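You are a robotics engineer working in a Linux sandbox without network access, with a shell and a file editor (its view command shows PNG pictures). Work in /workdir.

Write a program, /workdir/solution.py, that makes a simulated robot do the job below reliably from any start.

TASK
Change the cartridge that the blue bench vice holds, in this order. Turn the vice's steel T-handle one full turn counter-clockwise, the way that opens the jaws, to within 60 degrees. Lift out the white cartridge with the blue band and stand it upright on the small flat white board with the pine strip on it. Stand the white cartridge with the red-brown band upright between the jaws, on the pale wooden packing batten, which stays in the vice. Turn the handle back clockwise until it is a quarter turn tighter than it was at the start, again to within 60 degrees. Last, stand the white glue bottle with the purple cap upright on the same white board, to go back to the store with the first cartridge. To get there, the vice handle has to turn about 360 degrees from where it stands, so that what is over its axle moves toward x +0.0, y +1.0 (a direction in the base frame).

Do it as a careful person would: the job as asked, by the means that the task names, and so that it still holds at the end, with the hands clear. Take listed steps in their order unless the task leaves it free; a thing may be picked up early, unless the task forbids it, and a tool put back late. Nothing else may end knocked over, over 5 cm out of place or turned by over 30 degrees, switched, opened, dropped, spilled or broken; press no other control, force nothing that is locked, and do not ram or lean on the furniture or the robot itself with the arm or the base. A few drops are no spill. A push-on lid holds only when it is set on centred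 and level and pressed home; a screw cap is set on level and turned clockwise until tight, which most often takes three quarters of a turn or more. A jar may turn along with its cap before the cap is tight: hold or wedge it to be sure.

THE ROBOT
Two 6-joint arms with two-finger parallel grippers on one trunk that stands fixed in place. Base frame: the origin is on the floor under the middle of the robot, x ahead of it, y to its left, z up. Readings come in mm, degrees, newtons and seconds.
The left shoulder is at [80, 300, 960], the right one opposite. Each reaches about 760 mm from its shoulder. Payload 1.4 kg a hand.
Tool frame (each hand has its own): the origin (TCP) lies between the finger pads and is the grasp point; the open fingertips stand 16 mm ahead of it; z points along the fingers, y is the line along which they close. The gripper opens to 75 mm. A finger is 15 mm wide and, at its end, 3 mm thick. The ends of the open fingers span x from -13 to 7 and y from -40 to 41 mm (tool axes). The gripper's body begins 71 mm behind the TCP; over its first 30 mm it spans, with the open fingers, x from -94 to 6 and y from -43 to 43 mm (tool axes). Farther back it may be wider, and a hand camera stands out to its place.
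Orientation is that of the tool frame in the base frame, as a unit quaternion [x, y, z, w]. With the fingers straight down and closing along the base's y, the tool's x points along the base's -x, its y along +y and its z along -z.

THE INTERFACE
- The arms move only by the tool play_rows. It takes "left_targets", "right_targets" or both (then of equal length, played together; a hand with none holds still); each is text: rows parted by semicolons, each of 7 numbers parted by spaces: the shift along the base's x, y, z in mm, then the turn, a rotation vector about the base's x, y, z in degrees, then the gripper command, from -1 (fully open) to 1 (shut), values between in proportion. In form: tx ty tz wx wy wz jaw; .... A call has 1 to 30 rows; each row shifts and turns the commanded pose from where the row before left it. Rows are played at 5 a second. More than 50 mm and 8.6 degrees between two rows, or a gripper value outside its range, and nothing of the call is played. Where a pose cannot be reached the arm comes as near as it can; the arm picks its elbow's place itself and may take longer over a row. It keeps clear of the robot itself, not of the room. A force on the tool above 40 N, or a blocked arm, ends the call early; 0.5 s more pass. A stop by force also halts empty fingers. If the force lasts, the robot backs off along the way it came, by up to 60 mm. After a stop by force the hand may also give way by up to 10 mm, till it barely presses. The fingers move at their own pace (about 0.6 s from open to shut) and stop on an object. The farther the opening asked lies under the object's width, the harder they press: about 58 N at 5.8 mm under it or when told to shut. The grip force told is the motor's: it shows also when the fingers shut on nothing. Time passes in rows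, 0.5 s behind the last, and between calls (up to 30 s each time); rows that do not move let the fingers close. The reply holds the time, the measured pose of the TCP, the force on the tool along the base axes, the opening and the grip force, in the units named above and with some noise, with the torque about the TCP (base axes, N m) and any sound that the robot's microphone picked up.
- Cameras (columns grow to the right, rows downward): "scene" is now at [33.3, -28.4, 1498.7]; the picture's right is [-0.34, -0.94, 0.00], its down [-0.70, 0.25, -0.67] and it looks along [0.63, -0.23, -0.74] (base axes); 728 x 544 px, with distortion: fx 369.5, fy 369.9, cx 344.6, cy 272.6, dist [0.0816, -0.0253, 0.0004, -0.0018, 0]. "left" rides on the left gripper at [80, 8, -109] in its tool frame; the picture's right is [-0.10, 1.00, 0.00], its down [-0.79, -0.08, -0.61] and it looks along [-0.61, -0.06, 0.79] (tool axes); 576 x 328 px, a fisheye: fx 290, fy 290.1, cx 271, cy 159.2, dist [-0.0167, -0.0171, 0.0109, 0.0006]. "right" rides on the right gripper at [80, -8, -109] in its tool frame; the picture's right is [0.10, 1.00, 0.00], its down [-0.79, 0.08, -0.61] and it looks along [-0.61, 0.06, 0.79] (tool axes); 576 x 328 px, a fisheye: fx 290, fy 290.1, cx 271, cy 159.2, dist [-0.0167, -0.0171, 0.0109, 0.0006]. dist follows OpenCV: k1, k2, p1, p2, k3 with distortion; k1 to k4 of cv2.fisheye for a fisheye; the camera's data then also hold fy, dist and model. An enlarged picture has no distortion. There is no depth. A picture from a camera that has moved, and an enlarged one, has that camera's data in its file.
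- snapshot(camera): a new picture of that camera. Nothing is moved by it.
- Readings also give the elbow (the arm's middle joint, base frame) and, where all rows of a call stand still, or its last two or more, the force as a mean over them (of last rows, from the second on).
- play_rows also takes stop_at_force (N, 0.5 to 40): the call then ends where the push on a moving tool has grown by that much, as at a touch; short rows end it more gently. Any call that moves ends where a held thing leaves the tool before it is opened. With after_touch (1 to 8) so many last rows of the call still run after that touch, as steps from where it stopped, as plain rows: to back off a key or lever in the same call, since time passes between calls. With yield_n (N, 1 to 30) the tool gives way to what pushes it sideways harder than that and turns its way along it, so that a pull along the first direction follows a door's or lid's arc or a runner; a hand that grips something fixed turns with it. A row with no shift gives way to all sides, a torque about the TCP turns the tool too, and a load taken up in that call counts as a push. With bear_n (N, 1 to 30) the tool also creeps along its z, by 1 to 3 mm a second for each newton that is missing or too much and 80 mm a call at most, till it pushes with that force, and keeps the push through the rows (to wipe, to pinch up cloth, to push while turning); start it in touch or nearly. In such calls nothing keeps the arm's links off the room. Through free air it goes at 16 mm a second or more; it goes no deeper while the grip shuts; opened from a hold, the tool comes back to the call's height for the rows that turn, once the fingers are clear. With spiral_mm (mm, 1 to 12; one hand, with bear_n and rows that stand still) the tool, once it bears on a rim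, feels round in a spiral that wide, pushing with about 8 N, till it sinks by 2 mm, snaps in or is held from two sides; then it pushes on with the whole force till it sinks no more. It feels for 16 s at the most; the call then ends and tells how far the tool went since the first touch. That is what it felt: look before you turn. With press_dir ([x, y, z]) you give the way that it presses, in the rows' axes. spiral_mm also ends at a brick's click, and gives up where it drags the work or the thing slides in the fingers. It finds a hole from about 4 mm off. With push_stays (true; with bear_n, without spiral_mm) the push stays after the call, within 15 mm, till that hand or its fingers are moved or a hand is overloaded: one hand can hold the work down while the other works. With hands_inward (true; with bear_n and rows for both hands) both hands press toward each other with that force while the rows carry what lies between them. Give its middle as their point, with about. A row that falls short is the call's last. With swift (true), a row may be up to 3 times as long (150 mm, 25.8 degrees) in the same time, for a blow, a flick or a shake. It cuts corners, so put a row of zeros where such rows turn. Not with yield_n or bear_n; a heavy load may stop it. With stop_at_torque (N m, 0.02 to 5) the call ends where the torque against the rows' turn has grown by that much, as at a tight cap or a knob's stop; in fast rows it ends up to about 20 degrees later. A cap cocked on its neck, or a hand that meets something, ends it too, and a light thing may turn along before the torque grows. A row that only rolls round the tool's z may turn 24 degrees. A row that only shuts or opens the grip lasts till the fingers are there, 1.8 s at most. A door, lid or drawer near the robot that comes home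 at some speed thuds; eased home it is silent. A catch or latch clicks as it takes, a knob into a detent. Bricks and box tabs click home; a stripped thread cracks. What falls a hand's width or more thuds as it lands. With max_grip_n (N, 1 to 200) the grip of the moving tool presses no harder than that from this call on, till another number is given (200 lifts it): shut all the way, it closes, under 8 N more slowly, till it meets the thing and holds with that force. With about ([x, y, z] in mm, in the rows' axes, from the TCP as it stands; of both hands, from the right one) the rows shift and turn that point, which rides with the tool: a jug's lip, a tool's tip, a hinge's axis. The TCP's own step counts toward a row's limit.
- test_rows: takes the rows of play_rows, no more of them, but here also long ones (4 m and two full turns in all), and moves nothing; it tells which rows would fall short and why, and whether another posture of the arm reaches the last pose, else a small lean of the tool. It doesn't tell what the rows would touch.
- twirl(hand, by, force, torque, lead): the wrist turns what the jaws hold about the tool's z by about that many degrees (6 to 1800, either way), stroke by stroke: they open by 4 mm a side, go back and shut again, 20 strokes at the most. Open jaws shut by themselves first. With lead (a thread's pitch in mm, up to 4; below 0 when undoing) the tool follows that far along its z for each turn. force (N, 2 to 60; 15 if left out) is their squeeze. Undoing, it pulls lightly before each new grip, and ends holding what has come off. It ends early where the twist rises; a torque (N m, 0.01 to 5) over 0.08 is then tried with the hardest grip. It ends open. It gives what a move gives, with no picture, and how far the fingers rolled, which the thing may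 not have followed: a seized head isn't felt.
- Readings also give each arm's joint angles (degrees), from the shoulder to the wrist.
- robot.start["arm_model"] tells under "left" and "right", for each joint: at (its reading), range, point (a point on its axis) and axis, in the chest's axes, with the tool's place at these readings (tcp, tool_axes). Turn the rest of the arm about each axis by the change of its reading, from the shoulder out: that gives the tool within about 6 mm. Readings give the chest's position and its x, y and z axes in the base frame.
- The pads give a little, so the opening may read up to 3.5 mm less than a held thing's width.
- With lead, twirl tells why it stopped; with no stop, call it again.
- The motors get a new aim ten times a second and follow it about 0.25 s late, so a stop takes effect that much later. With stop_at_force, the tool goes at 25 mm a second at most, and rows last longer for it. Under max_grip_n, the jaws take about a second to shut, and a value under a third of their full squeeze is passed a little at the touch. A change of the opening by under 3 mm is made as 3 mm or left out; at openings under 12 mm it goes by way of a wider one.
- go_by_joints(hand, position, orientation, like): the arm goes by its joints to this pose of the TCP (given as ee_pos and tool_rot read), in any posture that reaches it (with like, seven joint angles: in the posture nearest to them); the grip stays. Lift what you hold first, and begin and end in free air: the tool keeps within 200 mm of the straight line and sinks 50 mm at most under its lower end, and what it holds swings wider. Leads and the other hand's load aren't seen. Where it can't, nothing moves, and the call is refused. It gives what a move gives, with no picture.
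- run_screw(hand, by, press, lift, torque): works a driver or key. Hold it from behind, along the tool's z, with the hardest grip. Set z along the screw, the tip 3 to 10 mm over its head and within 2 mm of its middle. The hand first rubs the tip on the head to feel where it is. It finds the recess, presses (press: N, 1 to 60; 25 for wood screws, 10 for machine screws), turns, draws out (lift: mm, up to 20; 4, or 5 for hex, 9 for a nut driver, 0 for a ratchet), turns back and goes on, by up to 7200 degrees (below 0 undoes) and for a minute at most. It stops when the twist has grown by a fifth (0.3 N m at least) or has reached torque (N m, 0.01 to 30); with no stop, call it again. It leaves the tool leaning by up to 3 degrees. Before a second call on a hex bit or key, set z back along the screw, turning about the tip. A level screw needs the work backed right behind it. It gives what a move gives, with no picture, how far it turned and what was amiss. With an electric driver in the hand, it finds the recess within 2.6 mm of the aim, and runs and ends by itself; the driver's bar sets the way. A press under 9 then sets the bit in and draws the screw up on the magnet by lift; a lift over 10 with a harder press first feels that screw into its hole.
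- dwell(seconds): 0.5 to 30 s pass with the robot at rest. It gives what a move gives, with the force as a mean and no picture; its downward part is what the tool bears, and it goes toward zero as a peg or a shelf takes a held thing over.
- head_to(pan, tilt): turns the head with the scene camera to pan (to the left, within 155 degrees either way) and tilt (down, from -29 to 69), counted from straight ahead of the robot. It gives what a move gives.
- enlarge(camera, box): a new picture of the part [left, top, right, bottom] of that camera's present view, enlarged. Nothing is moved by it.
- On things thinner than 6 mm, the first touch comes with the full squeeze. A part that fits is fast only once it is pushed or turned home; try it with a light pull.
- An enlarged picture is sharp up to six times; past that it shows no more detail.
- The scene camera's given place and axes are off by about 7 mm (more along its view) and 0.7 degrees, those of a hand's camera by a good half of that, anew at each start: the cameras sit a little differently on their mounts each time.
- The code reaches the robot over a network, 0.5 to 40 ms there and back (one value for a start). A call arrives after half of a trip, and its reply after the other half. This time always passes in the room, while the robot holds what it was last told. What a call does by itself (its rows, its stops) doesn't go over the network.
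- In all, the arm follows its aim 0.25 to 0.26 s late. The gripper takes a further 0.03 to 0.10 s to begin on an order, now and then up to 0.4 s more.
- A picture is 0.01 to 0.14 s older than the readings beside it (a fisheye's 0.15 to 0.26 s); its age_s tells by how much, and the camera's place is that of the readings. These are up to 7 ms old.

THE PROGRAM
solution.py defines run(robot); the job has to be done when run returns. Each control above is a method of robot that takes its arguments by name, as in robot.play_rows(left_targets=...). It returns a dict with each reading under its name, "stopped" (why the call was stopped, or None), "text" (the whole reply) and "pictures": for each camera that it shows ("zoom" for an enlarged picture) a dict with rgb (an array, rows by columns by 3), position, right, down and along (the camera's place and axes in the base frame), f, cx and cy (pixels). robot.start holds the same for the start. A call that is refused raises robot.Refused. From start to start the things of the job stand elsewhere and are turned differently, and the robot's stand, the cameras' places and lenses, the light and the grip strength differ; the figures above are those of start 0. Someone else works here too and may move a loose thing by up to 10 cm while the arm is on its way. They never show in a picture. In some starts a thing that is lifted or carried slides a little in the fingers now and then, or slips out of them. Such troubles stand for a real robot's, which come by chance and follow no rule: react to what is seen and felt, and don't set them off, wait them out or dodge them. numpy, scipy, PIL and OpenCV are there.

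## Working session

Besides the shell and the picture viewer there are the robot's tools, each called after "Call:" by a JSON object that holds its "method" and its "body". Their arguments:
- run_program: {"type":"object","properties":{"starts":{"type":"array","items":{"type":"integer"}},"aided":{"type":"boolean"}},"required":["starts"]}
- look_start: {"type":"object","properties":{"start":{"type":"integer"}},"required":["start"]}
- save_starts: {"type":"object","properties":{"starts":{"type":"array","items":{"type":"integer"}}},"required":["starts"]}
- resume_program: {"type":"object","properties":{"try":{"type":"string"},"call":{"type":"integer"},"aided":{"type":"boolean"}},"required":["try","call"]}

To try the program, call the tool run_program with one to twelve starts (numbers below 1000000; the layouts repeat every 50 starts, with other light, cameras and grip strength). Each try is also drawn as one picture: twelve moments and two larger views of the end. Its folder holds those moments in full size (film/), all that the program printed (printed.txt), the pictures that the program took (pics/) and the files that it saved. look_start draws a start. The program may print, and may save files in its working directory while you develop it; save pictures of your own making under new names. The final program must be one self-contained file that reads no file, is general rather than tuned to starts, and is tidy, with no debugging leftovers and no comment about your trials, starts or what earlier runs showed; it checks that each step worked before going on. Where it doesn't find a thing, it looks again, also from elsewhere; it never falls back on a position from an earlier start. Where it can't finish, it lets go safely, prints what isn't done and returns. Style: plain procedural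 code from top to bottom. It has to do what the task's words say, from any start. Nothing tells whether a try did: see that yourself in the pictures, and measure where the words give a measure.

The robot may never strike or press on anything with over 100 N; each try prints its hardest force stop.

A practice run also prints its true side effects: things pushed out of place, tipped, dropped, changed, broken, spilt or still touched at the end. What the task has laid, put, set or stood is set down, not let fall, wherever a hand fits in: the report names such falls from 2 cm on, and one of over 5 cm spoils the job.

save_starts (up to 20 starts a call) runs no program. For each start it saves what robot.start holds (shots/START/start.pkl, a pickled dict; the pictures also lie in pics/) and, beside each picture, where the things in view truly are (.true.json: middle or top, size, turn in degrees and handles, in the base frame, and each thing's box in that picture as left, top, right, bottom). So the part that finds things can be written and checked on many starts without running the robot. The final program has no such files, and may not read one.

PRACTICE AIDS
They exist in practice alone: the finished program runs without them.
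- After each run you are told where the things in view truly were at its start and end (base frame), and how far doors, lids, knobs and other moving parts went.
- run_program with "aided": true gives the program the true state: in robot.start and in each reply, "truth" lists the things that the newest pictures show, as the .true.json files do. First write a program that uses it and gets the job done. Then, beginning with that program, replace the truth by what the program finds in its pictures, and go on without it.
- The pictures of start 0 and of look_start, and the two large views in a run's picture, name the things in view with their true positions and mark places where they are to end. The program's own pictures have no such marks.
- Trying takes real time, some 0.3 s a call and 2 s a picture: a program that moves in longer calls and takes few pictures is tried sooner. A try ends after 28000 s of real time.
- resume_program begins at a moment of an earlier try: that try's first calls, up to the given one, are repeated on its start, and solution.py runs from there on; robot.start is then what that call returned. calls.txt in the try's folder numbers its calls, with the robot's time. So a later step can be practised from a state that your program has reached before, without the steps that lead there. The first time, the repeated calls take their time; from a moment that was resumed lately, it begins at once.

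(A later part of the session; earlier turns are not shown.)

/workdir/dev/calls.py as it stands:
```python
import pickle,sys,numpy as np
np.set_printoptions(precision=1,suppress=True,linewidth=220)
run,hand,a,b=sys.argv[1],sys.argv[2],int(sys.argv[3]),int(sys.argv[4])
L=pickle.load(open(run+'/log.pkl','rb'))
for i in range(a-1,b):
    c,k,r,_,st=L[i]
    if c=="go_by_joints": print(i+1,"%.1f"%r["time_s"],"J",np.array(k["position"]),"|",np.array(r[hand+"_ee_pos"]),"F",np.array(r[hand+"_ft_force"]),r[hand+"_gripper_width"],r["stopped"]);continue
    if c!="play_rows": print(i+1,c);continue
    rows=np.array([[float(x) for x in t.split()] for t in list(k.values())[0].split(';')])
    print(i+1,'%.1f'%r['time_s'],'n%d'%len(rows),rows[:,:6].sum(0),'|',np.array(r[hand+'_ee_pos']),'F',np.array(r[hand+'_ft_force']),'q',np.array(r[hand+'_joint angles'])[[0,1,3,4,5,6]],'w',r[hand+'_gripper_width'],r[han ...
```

Call:
{"method": "run_program", "body": {"starts": [41,40,46,141,140,146,191,190]}}

```text
start 41: the program ran to its end; ended at 646 s after 438 calls; force stops 0; side effects: none; picture: runs/052_start41/film.png
truly, at the start (base frame, mm): vice handle middle [574.0, -148.0, 777.0], turned to 720.0 degrees (shut 0.0, open 4900.0); silicone cartridge middle [672.0, -20.0, 940.0], turned 45.0 degrees; cleated board middle [737.0, 211.0, 868.0], turned 135.0 degrees; adhesive cartridge middle [493.0, 278.0, 977.0], turned -11.0 degrees; pale batten middle [687.0, -35.0, 808.0], turned 45.0 degrees; glue bottle middle [578.0, 337.0, 947.0], turned 50.0 degrees; vice jaw middle [659.0, -62.0, 813.0], slid to 6.0 (shut -2.0, open 55.0); pine cleat middle [737.0, 211.0, 886.0], turned 135.0 degrees
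truly, at the end (base frame, mm): vice handle middle [574.0, -147.0, 777.0], turned to 803.4 degrees (shut 0.0, open 4900.0); silicone cartridge middle [686.0, 167.0, 994.0], turned 96.0 degrees; cleated board middle [737.0, 211.0, 868.0], turned 135.0 degrees; adhesive cartridge middle [678.0, -25.0, 940.0], turned -75.0 degrees; pale batten middle [687.0, -34.0, 808.0], turned 45.0 degrees; glue bottle middle [604.0, 237.0, 964.0], turned -29.0 degrees
truly, parts that move: vice handle turns from 0 (shut) to 4900 (open) degrees: 720 at the start, 368.7 to 803.4 on the way, 803.4 at the end; vice jaw slides from -2 (shut) to 55 (open) mm: 6 at the start, 2.1 to 6.9 on the way, 6.9 at the end; left cleat screw slides from -1 (shut) to 27 (open) mm: 26 at the start, 26 to 26 on the way, 26 at the end; back right carcass screw slides from -1 (shut) to 23 (open) mm: 0 at the start, 0 to 0 on the way, 0 at the end; right cleat screw slides from -1 (shut) to 27 (open) mm: 26 at the start, 26 to 26 on the way, 26 at the end; front right carcass screw slides from -1 (shut) to 23 (open) mm: 0 at the start, 0 to 0 on the way, 0 at the end

start 40: the program ran to its end; ended at 499 s after 325 calls; force stops 0; side effects: none; picture: runs/052_start40/film.png
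truly, at the start (base frame, mm): vice handle middle [538.0, -183.0, 777.0], turned to 720.0 degrees (shut 0.0, open 4900.0); silicone cartridge middle [637.0, -55.0, 940.0], turned 45.0 degrees; cleated board middle [725.0, 151.0, 868.0], turned 135.0 degrees; adhesive cartridge middle [440.0, 259.0, 977.0], turned 42.0 degrees; pale batten middle [652.0, -70.0, 808.0], turned 45.0 degrees; glue bottle middle [575.0, 293.0, 947.0], turned 30.0 degrees; vice jaw middle [623.0, -98.0, 813.0], slid to 6.0 (shut -2.0, open 55.0); pine cleat middle [725.0, 151.0, 886.0], turned 135.0 degrees
truly, at the end (base frame, mm): vice handle middle [539.0, -182.0, 777.0], turned to 802.6 degrees (shut 0.0, open 4900.0); silicone cartridge middle [681.0, 111.0, 994.0], turned 82.0 degrees; cleated board middle [725.0, 151.0, 868.0], turned 135.0 degrees; adhesive cartridge middle [641.0, -59.0, 940.0], turned 15.0 degrees; pale batten middle [652.0, -70.0, 808.0], turned 45.0 degrees; glue bottle middle [599.0, 174.0, 964.0], turned -28.0 degrees
truly, parts that move: vice handle turns from 0 (shut) to 4900 (open) degrees: 720 at the start, 359.8 to 802.6 on the way, 802.6 at the end; vice jaw slides from -2 (shut) to 55 (open) mm: 6 at the start, 2 to 6.9 on the way, 6.9 at the end; left cleat screw slides from -1 (shut) to 27 (open) mm: 26 at the start, 26 to 26 on the way, 26 at the end; right cleat screw slides from -1 (shut) to 27 (open) mm: 26 at the start, 26 to 26 on the way, 26 at the end; front right carcass screw slides from -1 (shut) to 23 (open) mm: 0 at the start, 0 to 0 on the way, 0 at the end; back right carcass screw slides from -1 (shut) to 23 (open) mm: 0 at the start, 0 to 0 on the way, 0 at the end

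start 46: the program ran to its end; ended at 540 s after 289 calls; force stops 0; side effects: none; picture: runs/052_start46/film.png
truly, at the start (base frame, mm): vice handle middle [351.0, -210.0, 777.0], turned to 720.0 degrees (shut 0.0, open 4900.0); silicone cartridge middle [512.0, -190.0, 940.0], turned 0.0 degrees; cleated board middle [720.0, -106.0, 868.0], turned 90.0 degrees; adhesive cartridge middle [612.0, 202.0, 977.0], turned 87.0 degrees; pale batten middle [511.0, -210.0, 808.0], turned 0.0 degrees; glue bottle middle [588.0, 123.0, 947.0], turned -71.0 degrees; vice jaw middle [472.0, -210.0, 813.0], slid to 6.0 (shut -2.0, open 55.0); pine cleat middle [720.0, -106.0, 886.0], turned 90.0 degrees; worktop end piece middle [770.0, -356.0, 914.0], turned 0.0 degrees
truly, at the end (base frame, mm): vice handle middle [352.0, -210.0, 777.0], turned to 808.6 degrees (shut 0.0, open 4900.0); silicone cartridge middle [654.0, -160.0, 994.0], turned -3.0 degrees; cleated board middle [720.0, -106.0, 868.0], turned 90.0 degrees; adhesive cartridge middle [512.0, -196.0, 940.0], turned 120.0 degrees; pale batten middle [512.0, -210.0, 808.0], turned 0.0 degrees; glue bottle middle [651.0, 1.0, 965.0], turned -41.0 degrees
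truly, parts that move: vice handle turns from 0 (shut) to 4900 (open) degrees: 720 at the start, 358.4 to 808.6 on the way, 808.6 at the end; vice jaw slides from -2 (shut) to 55 (open) mm: 6 at the start, 2 to 7 on the way, 7 at the end; left cleat screw slides from -1 (shut) to 27 (open) mm: 26 at the start, 26 to 26 on the way, 26 at the end; right cleat screw slides from -1 (shut) to 27 (open) mm: 26 at the start, 26 to 26 on the way, 26 at the end; front right carcass screw slides from -1 (shut) to 23 (open) mm: 0 at the start, 0 to 0 on the way, 0 at the end; back right carcass screw slides from -1 (shut) to 23 (open) mm: 0 at the start, 0 to 0 on the way, 0 at the end

start 141: the program ran to its end; ended at 588 s after 395 calls; force stops 0; side effects: none; picture: runs/052_start141/film.png
truly, at the start (base frame, mm): vice handle middle [574.0, -148.0, 777.0], turned to 720.0 degrees (shut 0.0, open 4900.0); silicone cartridge middle [672.0, -20.0, 940.0], turned 45.0 degrees; cleated board middle [737.0, 211.0, 868.0], turned 135.0 degrees; adhesive cartridge middle [493.0, 278.0, 977.0], turned -11.0 degrees; pale batten middle [687.0, -35.0, 808.0], turned 45.0 degrees; glue bottle middle [578.0, 337.0, 947.0], turned 50.0 degrees; vice jaw middle [659.0, -62.0, 813.0], slid to 6.0 (shut -2.0, open 55.0); pine cleat middle [737.0, 211.0, 886.0], turned 135.0 degrees
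truly, at the end (base frame, mm): vice handle middle [574.0, -147.0, 777.0], turned to 801.1 degrees (shut 0.0, open 4900.0); silicone cartridge middle [696.0, 171.0, 994.0], turned 91.0 degrees; cleated board middle [737.0, 211.0, 868.0], turned 135.0 degrees; adhesive cartridge middle [679.0, -26.0, 940.0], turned -45.0 degrees; pale batten middle [688.0, -36.0, 808.0], turned 45.0 degrees; glue bottle middle [604.0, 236.0, 964.0], turned -34.0 degrees
truly, parts that move: vice handle turns from 0 (shut) to 4900 (open) degrees: 720 at the start, 362.1 to 801.1 on the way, 801.1 at the end; vice jaw slides from -2 (shut) to 55 (open) mm: 6 at the start, 2 to 6.9 on the way, 6.9 at the end; left cleat screw slides from -1 (shut) to 27 (open) mm: 26 at the start, 26 to 26 on the way, 26 at the end; right cleat screw slides from -1 (shut) to 27 (open) mm: 26 at the start, 26 to 26 on the way, 26 at the end; front right carcass screw slides from -1 (shut) to 23 (open) mm: 0 at the start, 0 to 0 on the way, 0 at the end; back right carcass screw slides from -1 (shut) to 23 (open) mm: 0 at the start, 0 to 0 on the way, 0 at the end

start 140: the program ran to its end; ended at 548 s after 363 calls; force stops 0; side effects: none; picture: runs/052_start140/film.png
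truly, at the start (base frame, mm): vice handle middle [538.0, -183.0, 777.0], turned to 720.0 degrees (shut 0.0, open 4900.0); silicone cartridge middle [637.0, -55.0, 940.0], turned 45.0 degrees; cleated board middle [725.0, 151.0, 868.0], turned 135.0 degrees; adhesive cartridge middle [440.0, 259.0, 977.0], turned 42.0 degrees; pale batten middle [652.0, -70.0, 808.0], turned 45.0 degrees; glue bottle middle [575.0, 293.0, 947.0], turned 30.0 degrees; vice jaw middle [623.0, -98.0, 813.0], slid to 6.0 (shut -2.0, open 55.0); pine cleat middle [725.0, 151.0, 886.0], turned 135.0 degrees
truly, at the end (base frame, mm): vice handle middle [539.0, -182.0, 777.0], turned to 802.3 degrees (shut 0.0, open 4900.0); silicone cartridge middle [662.0, 105.0, 994.0], turned 85.0 degrees; cleated board middle [726.0, 151.0, 868.0], turned 135.0 degrees; adhesive cartridge middle [638.0, -55.0, 940.0], turned 15.0 degrees; pale batten middle [652.0, -70.0, 808.0], turned 45.0 degrees; glue bottle middle [592.0, 190.0, 964.0], turned -26.0 degrees
truly, parts that move: vice handle turns from 0 (shut) to 4900 (open) degrees: 720 at the start, 362.3 to 802.3 on the way, 802.3 at the end; vice jaw slides from -2 (shut) to 55 (open) mm: 6 at the start, 2 to 6.9 on the way, 6.9 at the end; left cleat screw slides from -1 (shut) to 27 (open) mm: 26 at the start, 26 to 26 on the way, 26 at the end; right cleat screw slides from -1 (shut) to 27 (open) mm: 26 at the start, 26 to 26 on the way, 26 at the end; back right carcass screw slides from -1 (shut) to 23 (open) mm: 0 at the start, 0 to 0 on the way, 0 at the end; front right carcass screw slides from -1 (shut) to 23 (open) mm: 0 at the start, 0 to 0 on the way, 0 at the end

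start 146: the program ran to its end; ended at 481 s after 264 calls; force stops 0; side effects: none; picture: runs/052_start146/film.png
truly, at the start (base frame, mm): vice handle middle [351.0, -210.0, 777.0], turned to 720.0 degrees (shut 0.0, open 4900.0); silicone cartridge middle [512.0, -190.0, 940.0], turned 0.0 degrees; cleated board middle [720.0, -106.0, 868.0], turned 90.0 degrees; adhesive cartridge middle [612.0, 202.0, 977.0], turned 87.0 degrees; pale batten middle [511.0, -210.0, 808.0], turned 0.0 degrees; glue bottle middle [588.0, 123.0, 947.0], turned -71.0 degrees; vice jaw middle [472.0, -210.0, 813.0], slid to 6.0 (shut -2.0, open 55.0); pine cleat middle [720.0, -106.0, 886.0], turned 90.0 degrees; worktop end piece middle [770.0, -356.0, 914.0], turned 0.0 degrees
truly, at the end (base frame, mm): vice handle middle [352.0, -210.0, 777.0], turned to 806.4 degrees (shut 0.0, open 4900.0); silicone cartridge middle [657.0, -158.0, 994.0], turned -7.0 degrees; cleated board middle [720.0, -106.0, 868.0], turned 90.0 degrees; adhesive cartridge middle [512.0, -199.0, 940.0], turned 120.0 degrees; pale batten middle [512.0, -210.0, 808.0], turned 0.0 degrees; glue bottle middle [650.0, -8.0, 964.0], turned -26.0 degrees
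truly, parts that move: vice handle turns from 0 (shut) to 4900 (open) degrees: 720 at the start, 353.8 to 806.4 on the way, 806.4 at the end; vice jaw slides from -2 (shut) to 55 (open) mm: 6 at the start, 1.9 to 7 on the way, 7 at the end; left cleat screw slides from -1 (shut) to 27 (open) mm: 26 at the start, 26 to 26 on the way, 26 at the end; right cleat screw slides from -1 (shut) to 27 (open) mm: 26 at the start, 26 to 26 on the way, 26 at the end; front right carcass screw slides from -1 (shut) to 23 (open) mm: 0 at the start, 0 to 0 on the way, 0 at the end

start 191: the program ran to its end; ended at 774 s after 488 calls; force stops 0; side effects: wood glue tipped; picture: runs/052_start191/film.png
truly, at the start (base frame, mm): vice handle middle [574.0, -148.0, 777.0], turned to 720.0 degrees (shut 0.0, open 4900.0); silicone cartridge middle [672.0, -20.0, 940.0], turned 45.0 degrees; cleated board middle [737.0, 211.0, 868.0], turned 135.0 degrees; adhesive cartridge middle [493.0, 278.0, 977.0], turned -11.0 degrees; pale batten middle [687.0, -35.0, 808.0], turned 45.0 degrees; glue bottle middle [578.0, 337.0, 947.0], turned 50.0 degrees; vice jaw middle [659.0, -62.0, 813.0], slid to 6.0 (shut -2.0, open 55.0); pine cleat middle [737.0, 211.0, 886.0], turned 135.0 degrees
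truly, at the end (base frame, mm): vice handle middle [574.0, -147.0, 777.0], turned to 803.0 degrees (shut 0.0, open 4900.0); silicone cartridge middle [693.0, 170.0, 994.0], turned 91.0 degrees; cleated board middle [737.0, 211.0, 868.0], turned 135.0 degrees; adhesive cartridge middle [680.0, -26.0, 940.0], turned -75.0 degrees; pale batten middle [687.0, -34.0, 808.0], turned 45.0 degrees; glue bottle middle [610.0, 341.0, 888.0], turned -91.0 degrees
truly, parts that move: vice handle turns from 0 (shut) to 4900 (open) degrees: 720 at the start, 364.1 to 803 on the way, 803 at the end; vice jaw slides from -2 (shut) to 55 (open) mm: 6 at the start, 2 to 6.9 on the way, 6.9 at the end; left cleat screw slides from -1 (shut) to 27 (open) mm: 26 at the start, 26 to 26 on the way, 26 at the end; back right carcass screw slides from -1 (shut) to 23 (open) mm: 0 at the start, 0 to 0 on the way, 0 at the end; right cleat screw slides from -1 (shut) to 27 (open) mm: 26 at the start, 26 to 26 on the way, 26 at the end; front right carcass screw slides from -1 (shut) to 23 (open) mm: 0 at the start, 0 to 0 on the way, 0 at the end
Stopped, as the glue bottle isn't seen standing anywhere. Not done: standing the glue bottle on the board, making sure that all still stands in its place.

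start 190: the program ran to its end; ended at 544 s after 303 calls; force stops 0; side effects: none; picture: runs/052_start190/film.png
truly, at the start (base frame, mm): vice handle middle [538.0, -183.0, 777.0], turned to 720.0 degrees (shut 0.0, open 4900.0); silicone cartridge middle [637.0, -55.0, 940.0], turned 45.0 degrees; cleated board middle [725.0, 151.0, 868.0], turned 135.0 degrees; adhesive cartridge middle [440.0, 259.0, 977.0], turned 42.0 degrees; pale batten middle [652.0, -70.0, 808.0], turned 45.0 degrees; glue bottle middle [575.0, 293.0, 947.0], turned 30.0 degrees; vice jaw middle [623.0, -98.0, 813.0], slid to 6.0 (shut -2.0, open 55.0); front right carcass screw middle [756.0, 444.0, 1023.0], slid to 0.0 (shut -1.0, open 23.0); pine cleat middle [725.0, 151.0, 886.0], turned 135.0 degrees
truly, at the end (base frame, mm): vice handle middle [539.0, -182.0, 777.0], turned to 800.7 degrees (shut 0.0, open 4900.0); silicone cartridge middle [685.0, 109.0, 994.0], turned 90.0 degrees; cleated board middle [725.0, 151.0, 868.0], turned 135.0 degrees; adhesive cartridge middle [646.0, -63.0, 940.0], turned 15.0 degrees; pale batten middle [652.0, -70.0, 808.0], turned 45.0 degrees; glue bottle middle [604.0, 176.0, 964.0], turned -35.0 degrees
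truly, parts that move: vice handle turns from 0 (shut) to 4900 (open) degrees: 720 at the start, 362.3 to 800.7 on the way, 800.7 at the end; vice jaw slides from -2 (shut) to 55 (open) mm: 6 at the start, 2 to 6.9 on the way, 6.9 at the end; front right carcass screw slides from -1 (shut) to 23 (open) mm: 0 at the start, 0 to 0 on the way, 0 at the end; left cleat screw slides from -1 (shut) to 27 (open) mm: 26 at the start, 26 to 26 on the way, 26 at the end; back right carcass screw slides from -1 (shut) to 23 (open) mm: 0 at the start, 0 to 0 on the way, 0 at the end; right cleat screw slides from -1 (shut) to 27 (open) mm: 26 at the start, 26 to 26 on the way, 26 at the end
```

```bash
cd /workdir; grep -n "" runs/052_start191/notes.txt | cut -d: -f2- | cut -c1-200 | sed -n '/bottle {/,$p' | head -70; grep -h spring runs/052_start*/notes.txt | tr '\n' ';' | sed 's/ \+/ /g'
```

```text
362 bottle {'merit': np.float64(43.05309862797783), 'hand': 'left', 'pitch': 32.0, 'yaw': np.float64(49.01215531890833), 'slope': 32, 'spot': (-1, 105)}
364 hand left bottle [15.5 13.8  4.6  0.1 -8.4 -1.1  0.2] 0.43 True
368 board [732.9 210.6  45.2] [733.3 210.4  45.4] 0.69
370 stands blue [692.8 171.1 877. ] [-0.1 -0.1  4.7] 0.59 True
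372 stands red [677.  -24.3 823. ] [ 0.1  0.  -6.4] 0.66 True
374 stands bottle [577.3 336.3 860. ] [-0.1 -0.1 49.8] 0.55 True
374 bottle {'merit': np.float64(43.00185036889248), 'hand': 'left', 'pitch': 32.0, 'yaw': np.float64(49.00673546071502), 'slope': 32, 'spot': (-1, 105)}
377 hand left bottle [15.9 11.2  4.9 -0.3 -8.3  1.7 -1.4] 0.42 True
380 hand left bottle [15.2 18.5 18.7  2.3 -6.3  2.4 -3.8] 0.31 True
383   gripped 36.80 [ -5.8  27.6  93.4   8.1  46.  -33.7] 49.01 49.80
384 STOP stopped in row 9 (left hand): the held thing left the tool; the commanded pose is now the measured one
387    lifted [-2.2 -1.1 -5.4]
387  carry bottle [613.6 238.6 877. ] -34.31 26 1
391    off [ 1.7 -3.   1.3]
392 sag 7 -14.00
392 hover bottle left (array([70.5,  4.3, 41.8]), array([[-0.4,  0. ,  0.9],
       [-0. ,  1. , -0. ],
       [-0.9, -0.1, -0.4]])) [620.7 244.1 942. ]
394 held left bottle [15.2 18.5 18.7] [-12.8  30.7   4.6   6.4   2.1] 0.21
396 board [733.3 210.4  45.4] [733.  210.6  45.3] 0.52
397    off [-1.5 -1.2  0.7]
399    off [20.1 -9.5 40.6]
400    lower 19.00 1.40 1.32
401    lower 19.36 2.30 -0.66
401    stands off [ 27.1 -12.3  40.9]
406    lifted [-2.1 -0.7 -7.5]
407    off [ 0.7 -0.4  0.4]
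408    lifted [-0.1 -0.4 -0.1]
408  carry bottle [602.9 249.1 877. ] -33.32 26 1
410    off [ 0.2 -0.3  1.2]
411 sag 0 0
411 hover bottle left (array([70.5,  4.3, 41.8]), array([[-0.4,  0. ,  0.9],
       [-0. ,  1. , -0. ],
       [-0.9, -0.1, -0.4]])) [608.5 257.4 942. ]
413 held left bottle [15.2 18.5 18.7] [15.2 18.5 18.7  0.   0. ] 0.00
415 board [733.3 210.4  45.4] [733.1 210.9  45.1] 0.54
417    off [1.5 0.4 2.2]
421    off [ 8.  -2.9 12.5]
422    lower 17.12 2.10 1.32
423    lower 17.49 2.50 -0.66
423    stands off [13.2 -5.4 11.9]
426    lifted [-0.2  1.9  0.5]
428    off [-0.1 -0.2  1. ]
429    lower 16.99 7.10 1.32
430    lower 16.24 1.20 -0.66
430    stands off [-4.3  0.7 -3.4]
431    spring [ 0.1 -0.3  1.2]
436 board [733.3 210.4  45.4] [733.2 210.4  45.1] 0.63
438 stands blue [692.8 171.  877. ] [-0.8 -0.4  6.6] 0.60 True
440 stands red [677.1 -24.2 823. ] [ 0.1 -0.2 -1.4] 0.65 True
442 stands bottle [598.6 249.9 877. ] [-10.8  -9.5 138.1] 0.11 False
448 stands bottle [555.3 286.7 860. ] [  4.5  24.6 135.2] 0.08 False
452 stands bottle [554.1 272.2 860. ] [ -7.9   0.8 148.1] 0.04 False
458 stands bottle [555.3 286.5 860. ] [  4.3  30.2 -12.4] 0.07 False
462 stands bottle [553.7 272.2 860. ] [ -8.5   0.4 145.8] 0.04 False
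465 hand left board [27.2 -2.7  3.6 -1.2 -3.6 -0.8 -0.4] 0.53 False
469 hand right board [21.4 23.1 15.9  1.8  2.  -0.8 -1.3] 0.49 False
473 hand left board [29.9 -5.1  4.2  2.6 -3.4 -0.  -1.6] 0.49 False
477 hand right board [ 8.4  6.3  5.7  2.   2.8 -0.2 -1.3] 0.43 False
481 hand left board [ 12.2 -10.9  -1.3  -2.8  -3.1  -1.4  -1.5] 0.43 False
485 hand right board [ 5.1  6.  -1.4  2.8 -0.5 -1.3  0.9] 0.48 False
488 cpu 134.30
125 spring [-0.4 -0.7 1.4];258 spring [-0.5 -0.7 -5. ];352 spring [-0.3 -0.5 0.9];180 spring [-0.2 -1.2 1.2];288 spring [ 0.1 0.3 -0.4];384 spring [-0.1 -1.1 0.9];105 spring [ -3.6 -0.5 -10.3];151 spring [0.3 0.4 1.3];252 spring [-0.3 0.7 -0.5];117 spring [-0.6 -1.3 1.2];193 spring [0.8 0.9 0.9];292 spring [-1.6 0.6 -5.6];188 spring [-0.4 -1.1 1.4];289 spring [-0.7 -0.1 -1.4];431 spring [ 0.1 -0.3 1.2];114 spring [-0.2 -0.5 1.2];214 spring [ 0. 0. -0.1];314 spring [ 0. -1.3 0.6];212 spring [-0.5 -1.9 1.8];327 spring [-0.1 -0.9 1.5];427 spring [-0.1 -1.4 1.4];114 spring [-0.4 1. 1.2];166 spring [-0.4 -0.2 1.3];277 spring [-1.9 1.8 -2.7];
```

View /workdir/runs/052_start191/film.png

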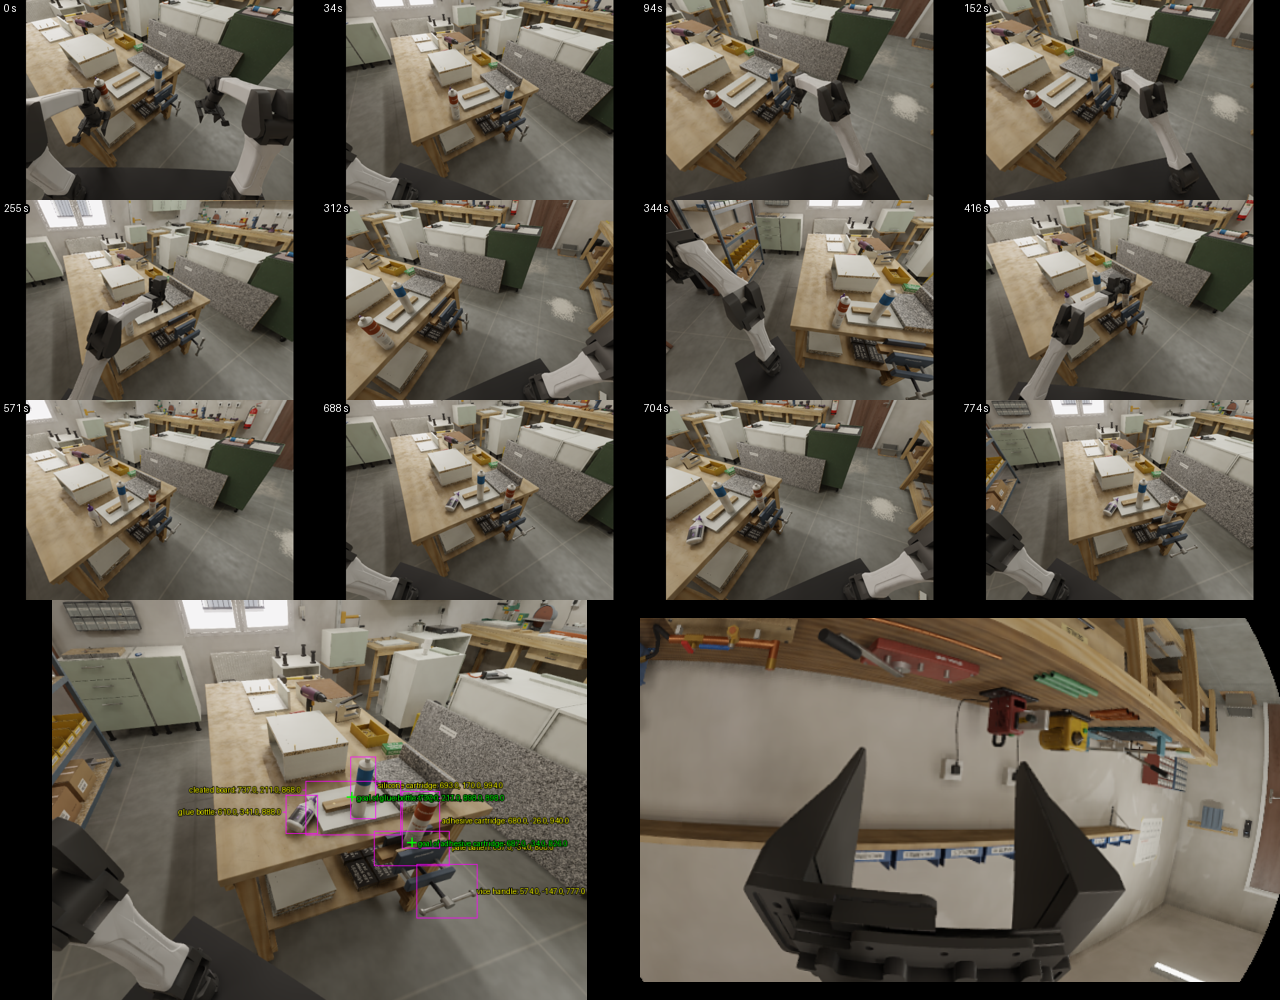

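```bash
cd /workdir; python3 dev/calls.py runs/052_start191 left 362 432 | cut -c1-230; ls runs/052_start191/pics | grep left | grep png | tail -12; cat dev/mont.py
```

```text
362 enlarge
363 557.4 n27 [ 600.8 -447.4 -236.1   -1.5   -6.1  -59.4] | [ 524.2  273.1 1005.2] F [-3.8  2.3 -1.6] q [ 16.5  20.4  86.5  39.9 140.3  49.6] w 74.6 0.0  []
364 snapshot
365 559.2 n4 [  0.9   3.2 -20.6   0.3  -0.3   0.1] | [526.7 274.8 987.6] F [ 1.7 -1.3  2.2] q [ 16.3  20.7  90.5  34.7 140.4  49.1] w 74.6 0.1  []
366 566.8 n29 [-602.6  443.6  241.9   -4.2   -0.1   58.8] | [ -78.1  722.7 1222.3] F [-0.6  3.4  1.6] q [-107.9    9.6   54.7   55.7   90.6    0. ] w 74.6 0.0  []
367 head_to
368 enlarge
369 head_to
370 enlarge
371 head_to
372 enlarge
373 head_to
374 enlarge
375 583.9 n30 [ 603.5 -446.6 -217.8    5.2   -6.7  -59.2] | [ 526.1  268.5 1012.6] F [-0.3 -0.7  0.5] q [ 17.1  20.   85.9  39.8 140.3  49.5] w 74.6 0.1  []
376 585.0 n3 [-0.8  6.2 -6.4  0.3  0.6  0.3] | [ 524.4  276.4 1004.5] F [-5.2  2.7 -1.3] q [ 16.2  20.   87.5  38.6 140.3  48.8] w 74.6 0.0  []
377 snapshot
378 586.9 n5 [ 30.8  27.4 -28.5  -0.5  -8.4   0.1] | [555.6 305.3 981. ] F [-0.6 -0.8  1.6] q [ 11.8  20.4  97.7  14.9 139.2  42.4] w 74.6 0.0  []
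379 588.0 n3 [-0.3 -1.2 -4.  -0.1  0.  -0.3] | [555.6 304.8 975. ] F [ 0.6 -1.4  1.2] q [ 11.8  20.6  98.9  13.2 139.   42. ] w 74.6 0.0  []
380 snapshot
381 589.9 n5 [ 32.   44.3 -16.7   2.4   2.    0.1] | [585.2 349.3 953.5] F [-6.2  0.2 -1.1] q [  5.8  27.5  94.8   7.5 136.   34.3] w 74.6 0.1  []
382 591.0 n3 [ 1.9 -0.1  3.8  0.1 -0.3 -0.1] | [588.6 349.2 960.6] F [-1.7 -0.1  0.5] q [  5.8  27.5  93.4   8.  136.   33.8] w 74.6 0.1  []
383 592.5 n3 [0. 0. 0. 0. 0. 0.] | [588.5 349.4 960.5] F [-1.9  0.9  1.1] q [  5.8  27.6  93.4   8.1 136.   33.7] w 36.8 59.4  []
384 595.3 n10 [ 6.7  2.6 74.9  0.3 -4.9  1.1] | [ 592.6  349.2 1003.9] F [ 0.8  0.6 -0.6] q [  5.9  25.6  87.2  14.7 136.3  33.7] w 26.6 60.3 stopped in row 9 (left hand): the held thing left the tool;  []
385 596.8 n5 [-3.8  0.5  4.8  0.   1.2 -0. ] | [ 586.3  349.5 1003.7] F [ 2.6 -1.   1.1] q [  5.8  25.5  85.7  18.8 136.   33.7] w 26.6 59.8  []
386 598.3 n5 [ 1.3  0.2  5.7 -0.1 -0.8  0. ] | [ 586.2  348.6 1005.8] F [ 1.8 -0.2 -0.9] q [  5.8  25.5  85.1  19.7 135.8  33.9] w 26.6 60.3  []
387 599.9 n5 [ 1.4  0.9  4.1  0.1 -0.9  0.2] | [ 587.   349.  1005.1] F [ 4.6 -1.4 -1. ] q [  5.8  25.5  85.5  19.  135.8  33.8] w 26.6 60.0  []
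388 605.1 n24 [  26.3 -102.9   15.9    8.1   -0.6  -84.7] | [ 613.6  254.  1025. ] F [-0.1  1.2 -0.8] q [ -3.2  25.   84.   12.5  57.3 -19.5] w 26.2 59.7  []
389 607.0 n7 [-0.6 -3.4 -3.5 -3.5  2.5 -0.5] | [ 614.   245.2 1023.6] F [3.8 0.5 1.1] q [ -3.4  26.6  82.1  13.5  53.9 -16.7] w 26.2 59.9  []
390 608.5 n5 [-0.2  4.6 -0.8  0.2  0.1  1. ] | [ 616.   247.5 1024.2] F [6.4 0.3 1.3] q [ -3.7  26.6  82.6  12.1  53.8 -16.2] w 26.2 60.1  []
391 610.1 n5 [-1.8  2.7 -1.6  0.5  0.7  0.7] | [ 614.8  248.8 1023.7] F [6.3 0.6 1.5] q [ -3.7  26.4  82.6  12.7  54.4 -16.1] w 26.1 60.0  []
392 snapshot
393 head_to
394 enlarge
395 head_to
396 enlarge
397 614.6 n5 [-1.   2.1 -1.5  0.6  0.3  0.4] | [ 612.5  250.2 1023.2] F [5.7 0.4 1.6] q [ -3.8  26.2  82.4  13.8  54.6 -16.4] w 26.1 60.2  []
398 617.1 n10 [ 12.3  10.8 -41.5   0.4  -0.3   0.3] | [ 627.   256.1 1023.1] F [-2.   0.7  6.5] q [ -4.7  27.2  84.8   5.1  53.  -16.3] w 25.9 60.3  []
399 618.8 n6 [ -1.4   3.7 -34.7   0.5   3.8   0.6] | [ 634.3  254.  1020.8] F [-5.8 -2.2  9.6] q [ -4.7  28.5  85.    1.8  52.1 -15.4] w 25.9 60.1  []
400 620.9 n8 [ -4.    0.8 -19.   -0.1   3.5   0.4] | [ 637.4  253.5 1019.4] F [-3.2 -1.8 11.8] q [ -4.7  29.5  83.8   2.2  51.8 -15.1] w 25.9 60.1  []
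401 623.0 n8 [ -4.8   0.8 -18.7  -0.1   3.4   0.4] | [ 642.2  252.7 1017.1] F [-4.  -1.2 13.7] q [ -4.7  30.8  82.2   2.4  51.5 -14.5] w 26.1 60.1  []
402 625.8 n11 [-19.1  -3.9  40.4   2.6  -0.6   0.8] | [613.  262.8 991.1] F [ 4.3 -1.3  3.2] q [ -3.9  27.2  86.4  11.   58.4 -18.5] w 24.8 60.1  []
403 627.5 n6 [-1.  -9.8 25.4 -2.1 -1.  -1.6] | [594.8 258.5 983.6] F [-2.7  0.2  0.8] q [ -3.8  27.1  84.6  19.1  57.7 -18.3] w 24.8 59.8  []
404 629.2 n6 [13.7 -6.  33.8 -1.4 -5.8 -1.2] | [ 606.5  254.  1003.8] F [ 2.4  0.5 -0.4] q [ -3.7  27.   83.   16.5  56.4 -17.4] w 24.8 60.3  []
405 631.0 n6 [ 4.9 -2.5 16.1 -0.6 -2.8 -0.5] | [ 611.8  250.7 1014.6] F [ 3.4  0.2 -0.2] q [ -3.6  26.9  82.1  15.1  55.5 -16.8] w 24.8 60.3  []
406 632.5 n5 [ 1.1  0.2  6.8 -0.1 -1.3 -0.1] | [ 613.   250.  1015.1] F [ 7.5  1.1 -1.5] q [ -3.6  26.9  82.6  14.   55.2 -16.7] w 24.8 60.0  []
407 634.2 n6 [ 0.2  0.9  7.8 -0.1 -1.2  0.1] | [ 614.2  250.6 1022.9] F [ 6.9  0.2 -1. ] q [ -3.7  26.4  82.2  13.7  54.9 -16.6] w 24.8 60.2  []
408 635.8 n5 [-0.  -0.1  0.   0.1 -0.   0. ] | [ 614.1  250.2 1022.8] F [ 4.1  1.7 -1.9] q [ -3.7  26.4  82.2  13.7  54.9 -16.5] w 24.8 59.5  []
409 637.3 n5 [-11.2  11.   -1.    0.    0.    1.1] | [ 602.2  259.7 1021.8] F [ 4.7  0.1 -1.1] q [ -4.7  23.5  86.7  12.2  55.  -16.5] w 24.8 60.5  []
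410 638.8 n5 [0.5 1.6 0.6 0.1 0.  0. ] | [ 602.8  261.1 1023.7] F [4.9 0.8 0.2] q [ -4.9  23.5  86.5  12.3  55.  -16.5] w 24.8 59.6  []
411 snapshot
412 head_to
413 enlarge
414 head_to
415 enlarge
416 643.0 n5 [ 0.1  0.1 -1.2  0.2  0.1 -0.1] | [ 603.2  261.8 1027.5] F [ 1.  -0.3 -0.5] q [ -5.   23.5  85.5  13.2  55.  -16.5] w 24.8 59.6  []
417 644.5 n5 [-0.2 -0.4 -4.1  0.1  0.1 -0.1] | [ 603.7  261.7 1024.6] F [-1.1 -0.1 -1.4] q [ -5.   23.5  86.4  12.1  55.  -16.5] w 24.8 60.5  []
418 647.0 n10 [ 10.3   9.7 -43.4   0.1   0.5  -0.2] | [612.5 269.2 998.1] F [ 0.9 -0.2  1.9] q [ -6.   26.1  89.6   5.2  53.6 -17.6] w 24.8 59.8  []
419 648.5 n5 [  0.6   1.6 -13.8  -0.1   1.5   0.3] | [614.  270.  996.4] F [-3.3 -0.6  3.9] q [ -6.2  26.6  89.3   4.9  53.1 -17.2] w 24.8 59.7  []
420 650.1 n5 [ -0.6   1.  -12.4   0.2   1.4   0.4] | [616.4 269.1 995.2] F [1.9 0.1 5.9] q [ -6.2  27.1  89.5   3.6  52.6 -16.8] w 24.8 59.8  []
421 651.6 n5 [ -2.4   1.7 -11.6   0.5   1.7   0.6] | [617.7 269.3 993.7] F [-3.3 -0.2  6. ] q [ -6.1  27.5  88.9   4.2  53.  -16.9] w 24.8 59.5  []
422 653.5 n7 [ -5.    0.8 -17.6  -0.1   3.3   0.5] | [620.7 269.1 991.6] F [-2.  -1.5  9.6] q [ -6.1  28.1  88.8   3.3  53.1 -16.2] w 24.8 59.0  []
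423 655.4 n7 [ -5.7   0.7 -17.4  -0.1   3.3   0.5] | [623.2 267.6 989.1] F [-3.6 -1.5  7.5] q [ -5.9  28.9  88.1   3.3  53.1 -16. ] w 24.8 60.1  []
424 658.1 n11 [-10.8  -8.2  79.4   1.2  -4.6  -0.5] | [588.3 269.2 980.5] F [ 0.8 -0.6 -4.2] q [ -5.2  25.1  89.   15.7  57.1 -18.1] w 24.8 60.5  []
425 660.0 n7 [ 9.9 -6.3 45.5 -1.  -5.  -1.1] | [ 599.3  265.4 1025.6] F [ 7.9  1.3 -1.1] q [ -5.   23.8  83.6  17.7  56.3 -17.8] w 24.8 60.3  []
426 661.5 n5 [ 2.3 -3.3  7.7 -0.9 -1.6 -0.6] | [ 603.1  262.4 1035. ] F [ 4.8  1.6 -0.5] q [ -4.9  23.6  83.1  16.3  55.4 -17.1] w 24.8 60.2  []
427 664.0 n10 [ 10.7   9.1 -41.5  -0.4  -0.4  -0.3] | [ 611.6  266.5 1006.6] F [ 1.6 -1.2 -0.6] q [ -5.7  25.7  87.8   7.7  53.8 -17.1] w 24.8 60.3  []
428 665.5 n5 [  1.2   3.8 -10.9   0.1   1.    0.3] | [612.4 271.4 994.4] F [ 0.3 -0.1 -1.2] q [ -6.2  27.2  87.7   8.   53.4 -17.5] w 24.8 60.1  []
429 667.4 n7 [ -5.    0.9 -17.   -0.    3.2   0.5] | [610.5 272.1 987.3] F [-0.5 -0.2  0.8] q [ -6.2  27.4  88.2   8.3  53.9 -17.4] w 24.8 60.5  []
430 669.3 n7 [ -5.9   0.8 -16.4   0.    3.1   0.5] | [610.1 272.1 986.1] F [-0.8  0.   3.3] q [ -6.2  27.5  88.2   8.5  53.9 -17.5] w 24.8 59.8  []
431 671.2 n3 [0. 0. 0. 0. 0. 0.] | [610.2 271.8 987.3] F [-0.3 -0.1  0.6] q [ -6.2  27.4  88.1   8.5  53.8 -17.5] w 74.7 0.2  []
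432 672.3 n3 [-0.1  0.3 -1.2 -0.   0.2  0.1] | [605.8 272.8 969.8] F [ 3.2 -0.2  1. ] q [ -6.3  27.5  91.9   4.9  53.8 -17.6] w 74.7 0.1  []
293_left.png
400_left.png
414_left.png
417_left.png
430_left.png
450_left.png
504_left.png
505_left.png
512_left.png
513_left.png
521_left.png
522_left.png
import sys
from PIL import Image
def mont(fs,out,cols=3,scale=1.0):
    ims=[Image.open(f).convert('RGB') if isinstance(f,str) else f for f in fs]
    ims=[i.resize((int(i.size[0]*scale),int(i.size[1]*scale)),Image.LANCZOS) for i in ims]
    w=max(i.size[0] for i in ims);h=max(i.size[1] for i in ims)
    W=Image.new('RGB',(w*min(cols,len(ims)),h*((len(ims)+cols-1)//cols)))
    for k,i in enumerate(ims): W.paste(i,((k%cols)*w,(k//cols)*h))
    W.save(out)
if __name__=='__main__': mont(sys.argv[3:],'/workdir/v/a.png',int(sys.argv[1]),float(sys.argv[2]))
```

```bash
cd /workdir; ls runs/052_start191/pics | grep png | awk -F_ '$1>=398 && $1<=475' | tr '\n' ' '; cd runs/052_start191/pics; python3 /workdir/dev/mont.py 2 1.15 400_left.png 414_left.png 417_left.png 430_left.png 450_left.png $(ls | grep zoom.png | awk -F_ '$1>430' | head -1)
```

```text
398_zoom.png 400_left.png 404_zoom.png 406_zoom.png 409_zoom.png 411_zoom.png 414_left.png 417_left.png 430_left.png 432_zoom.png 434_zoom.png 450_left.png 452_zoom.png 454_zoom.png 
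```

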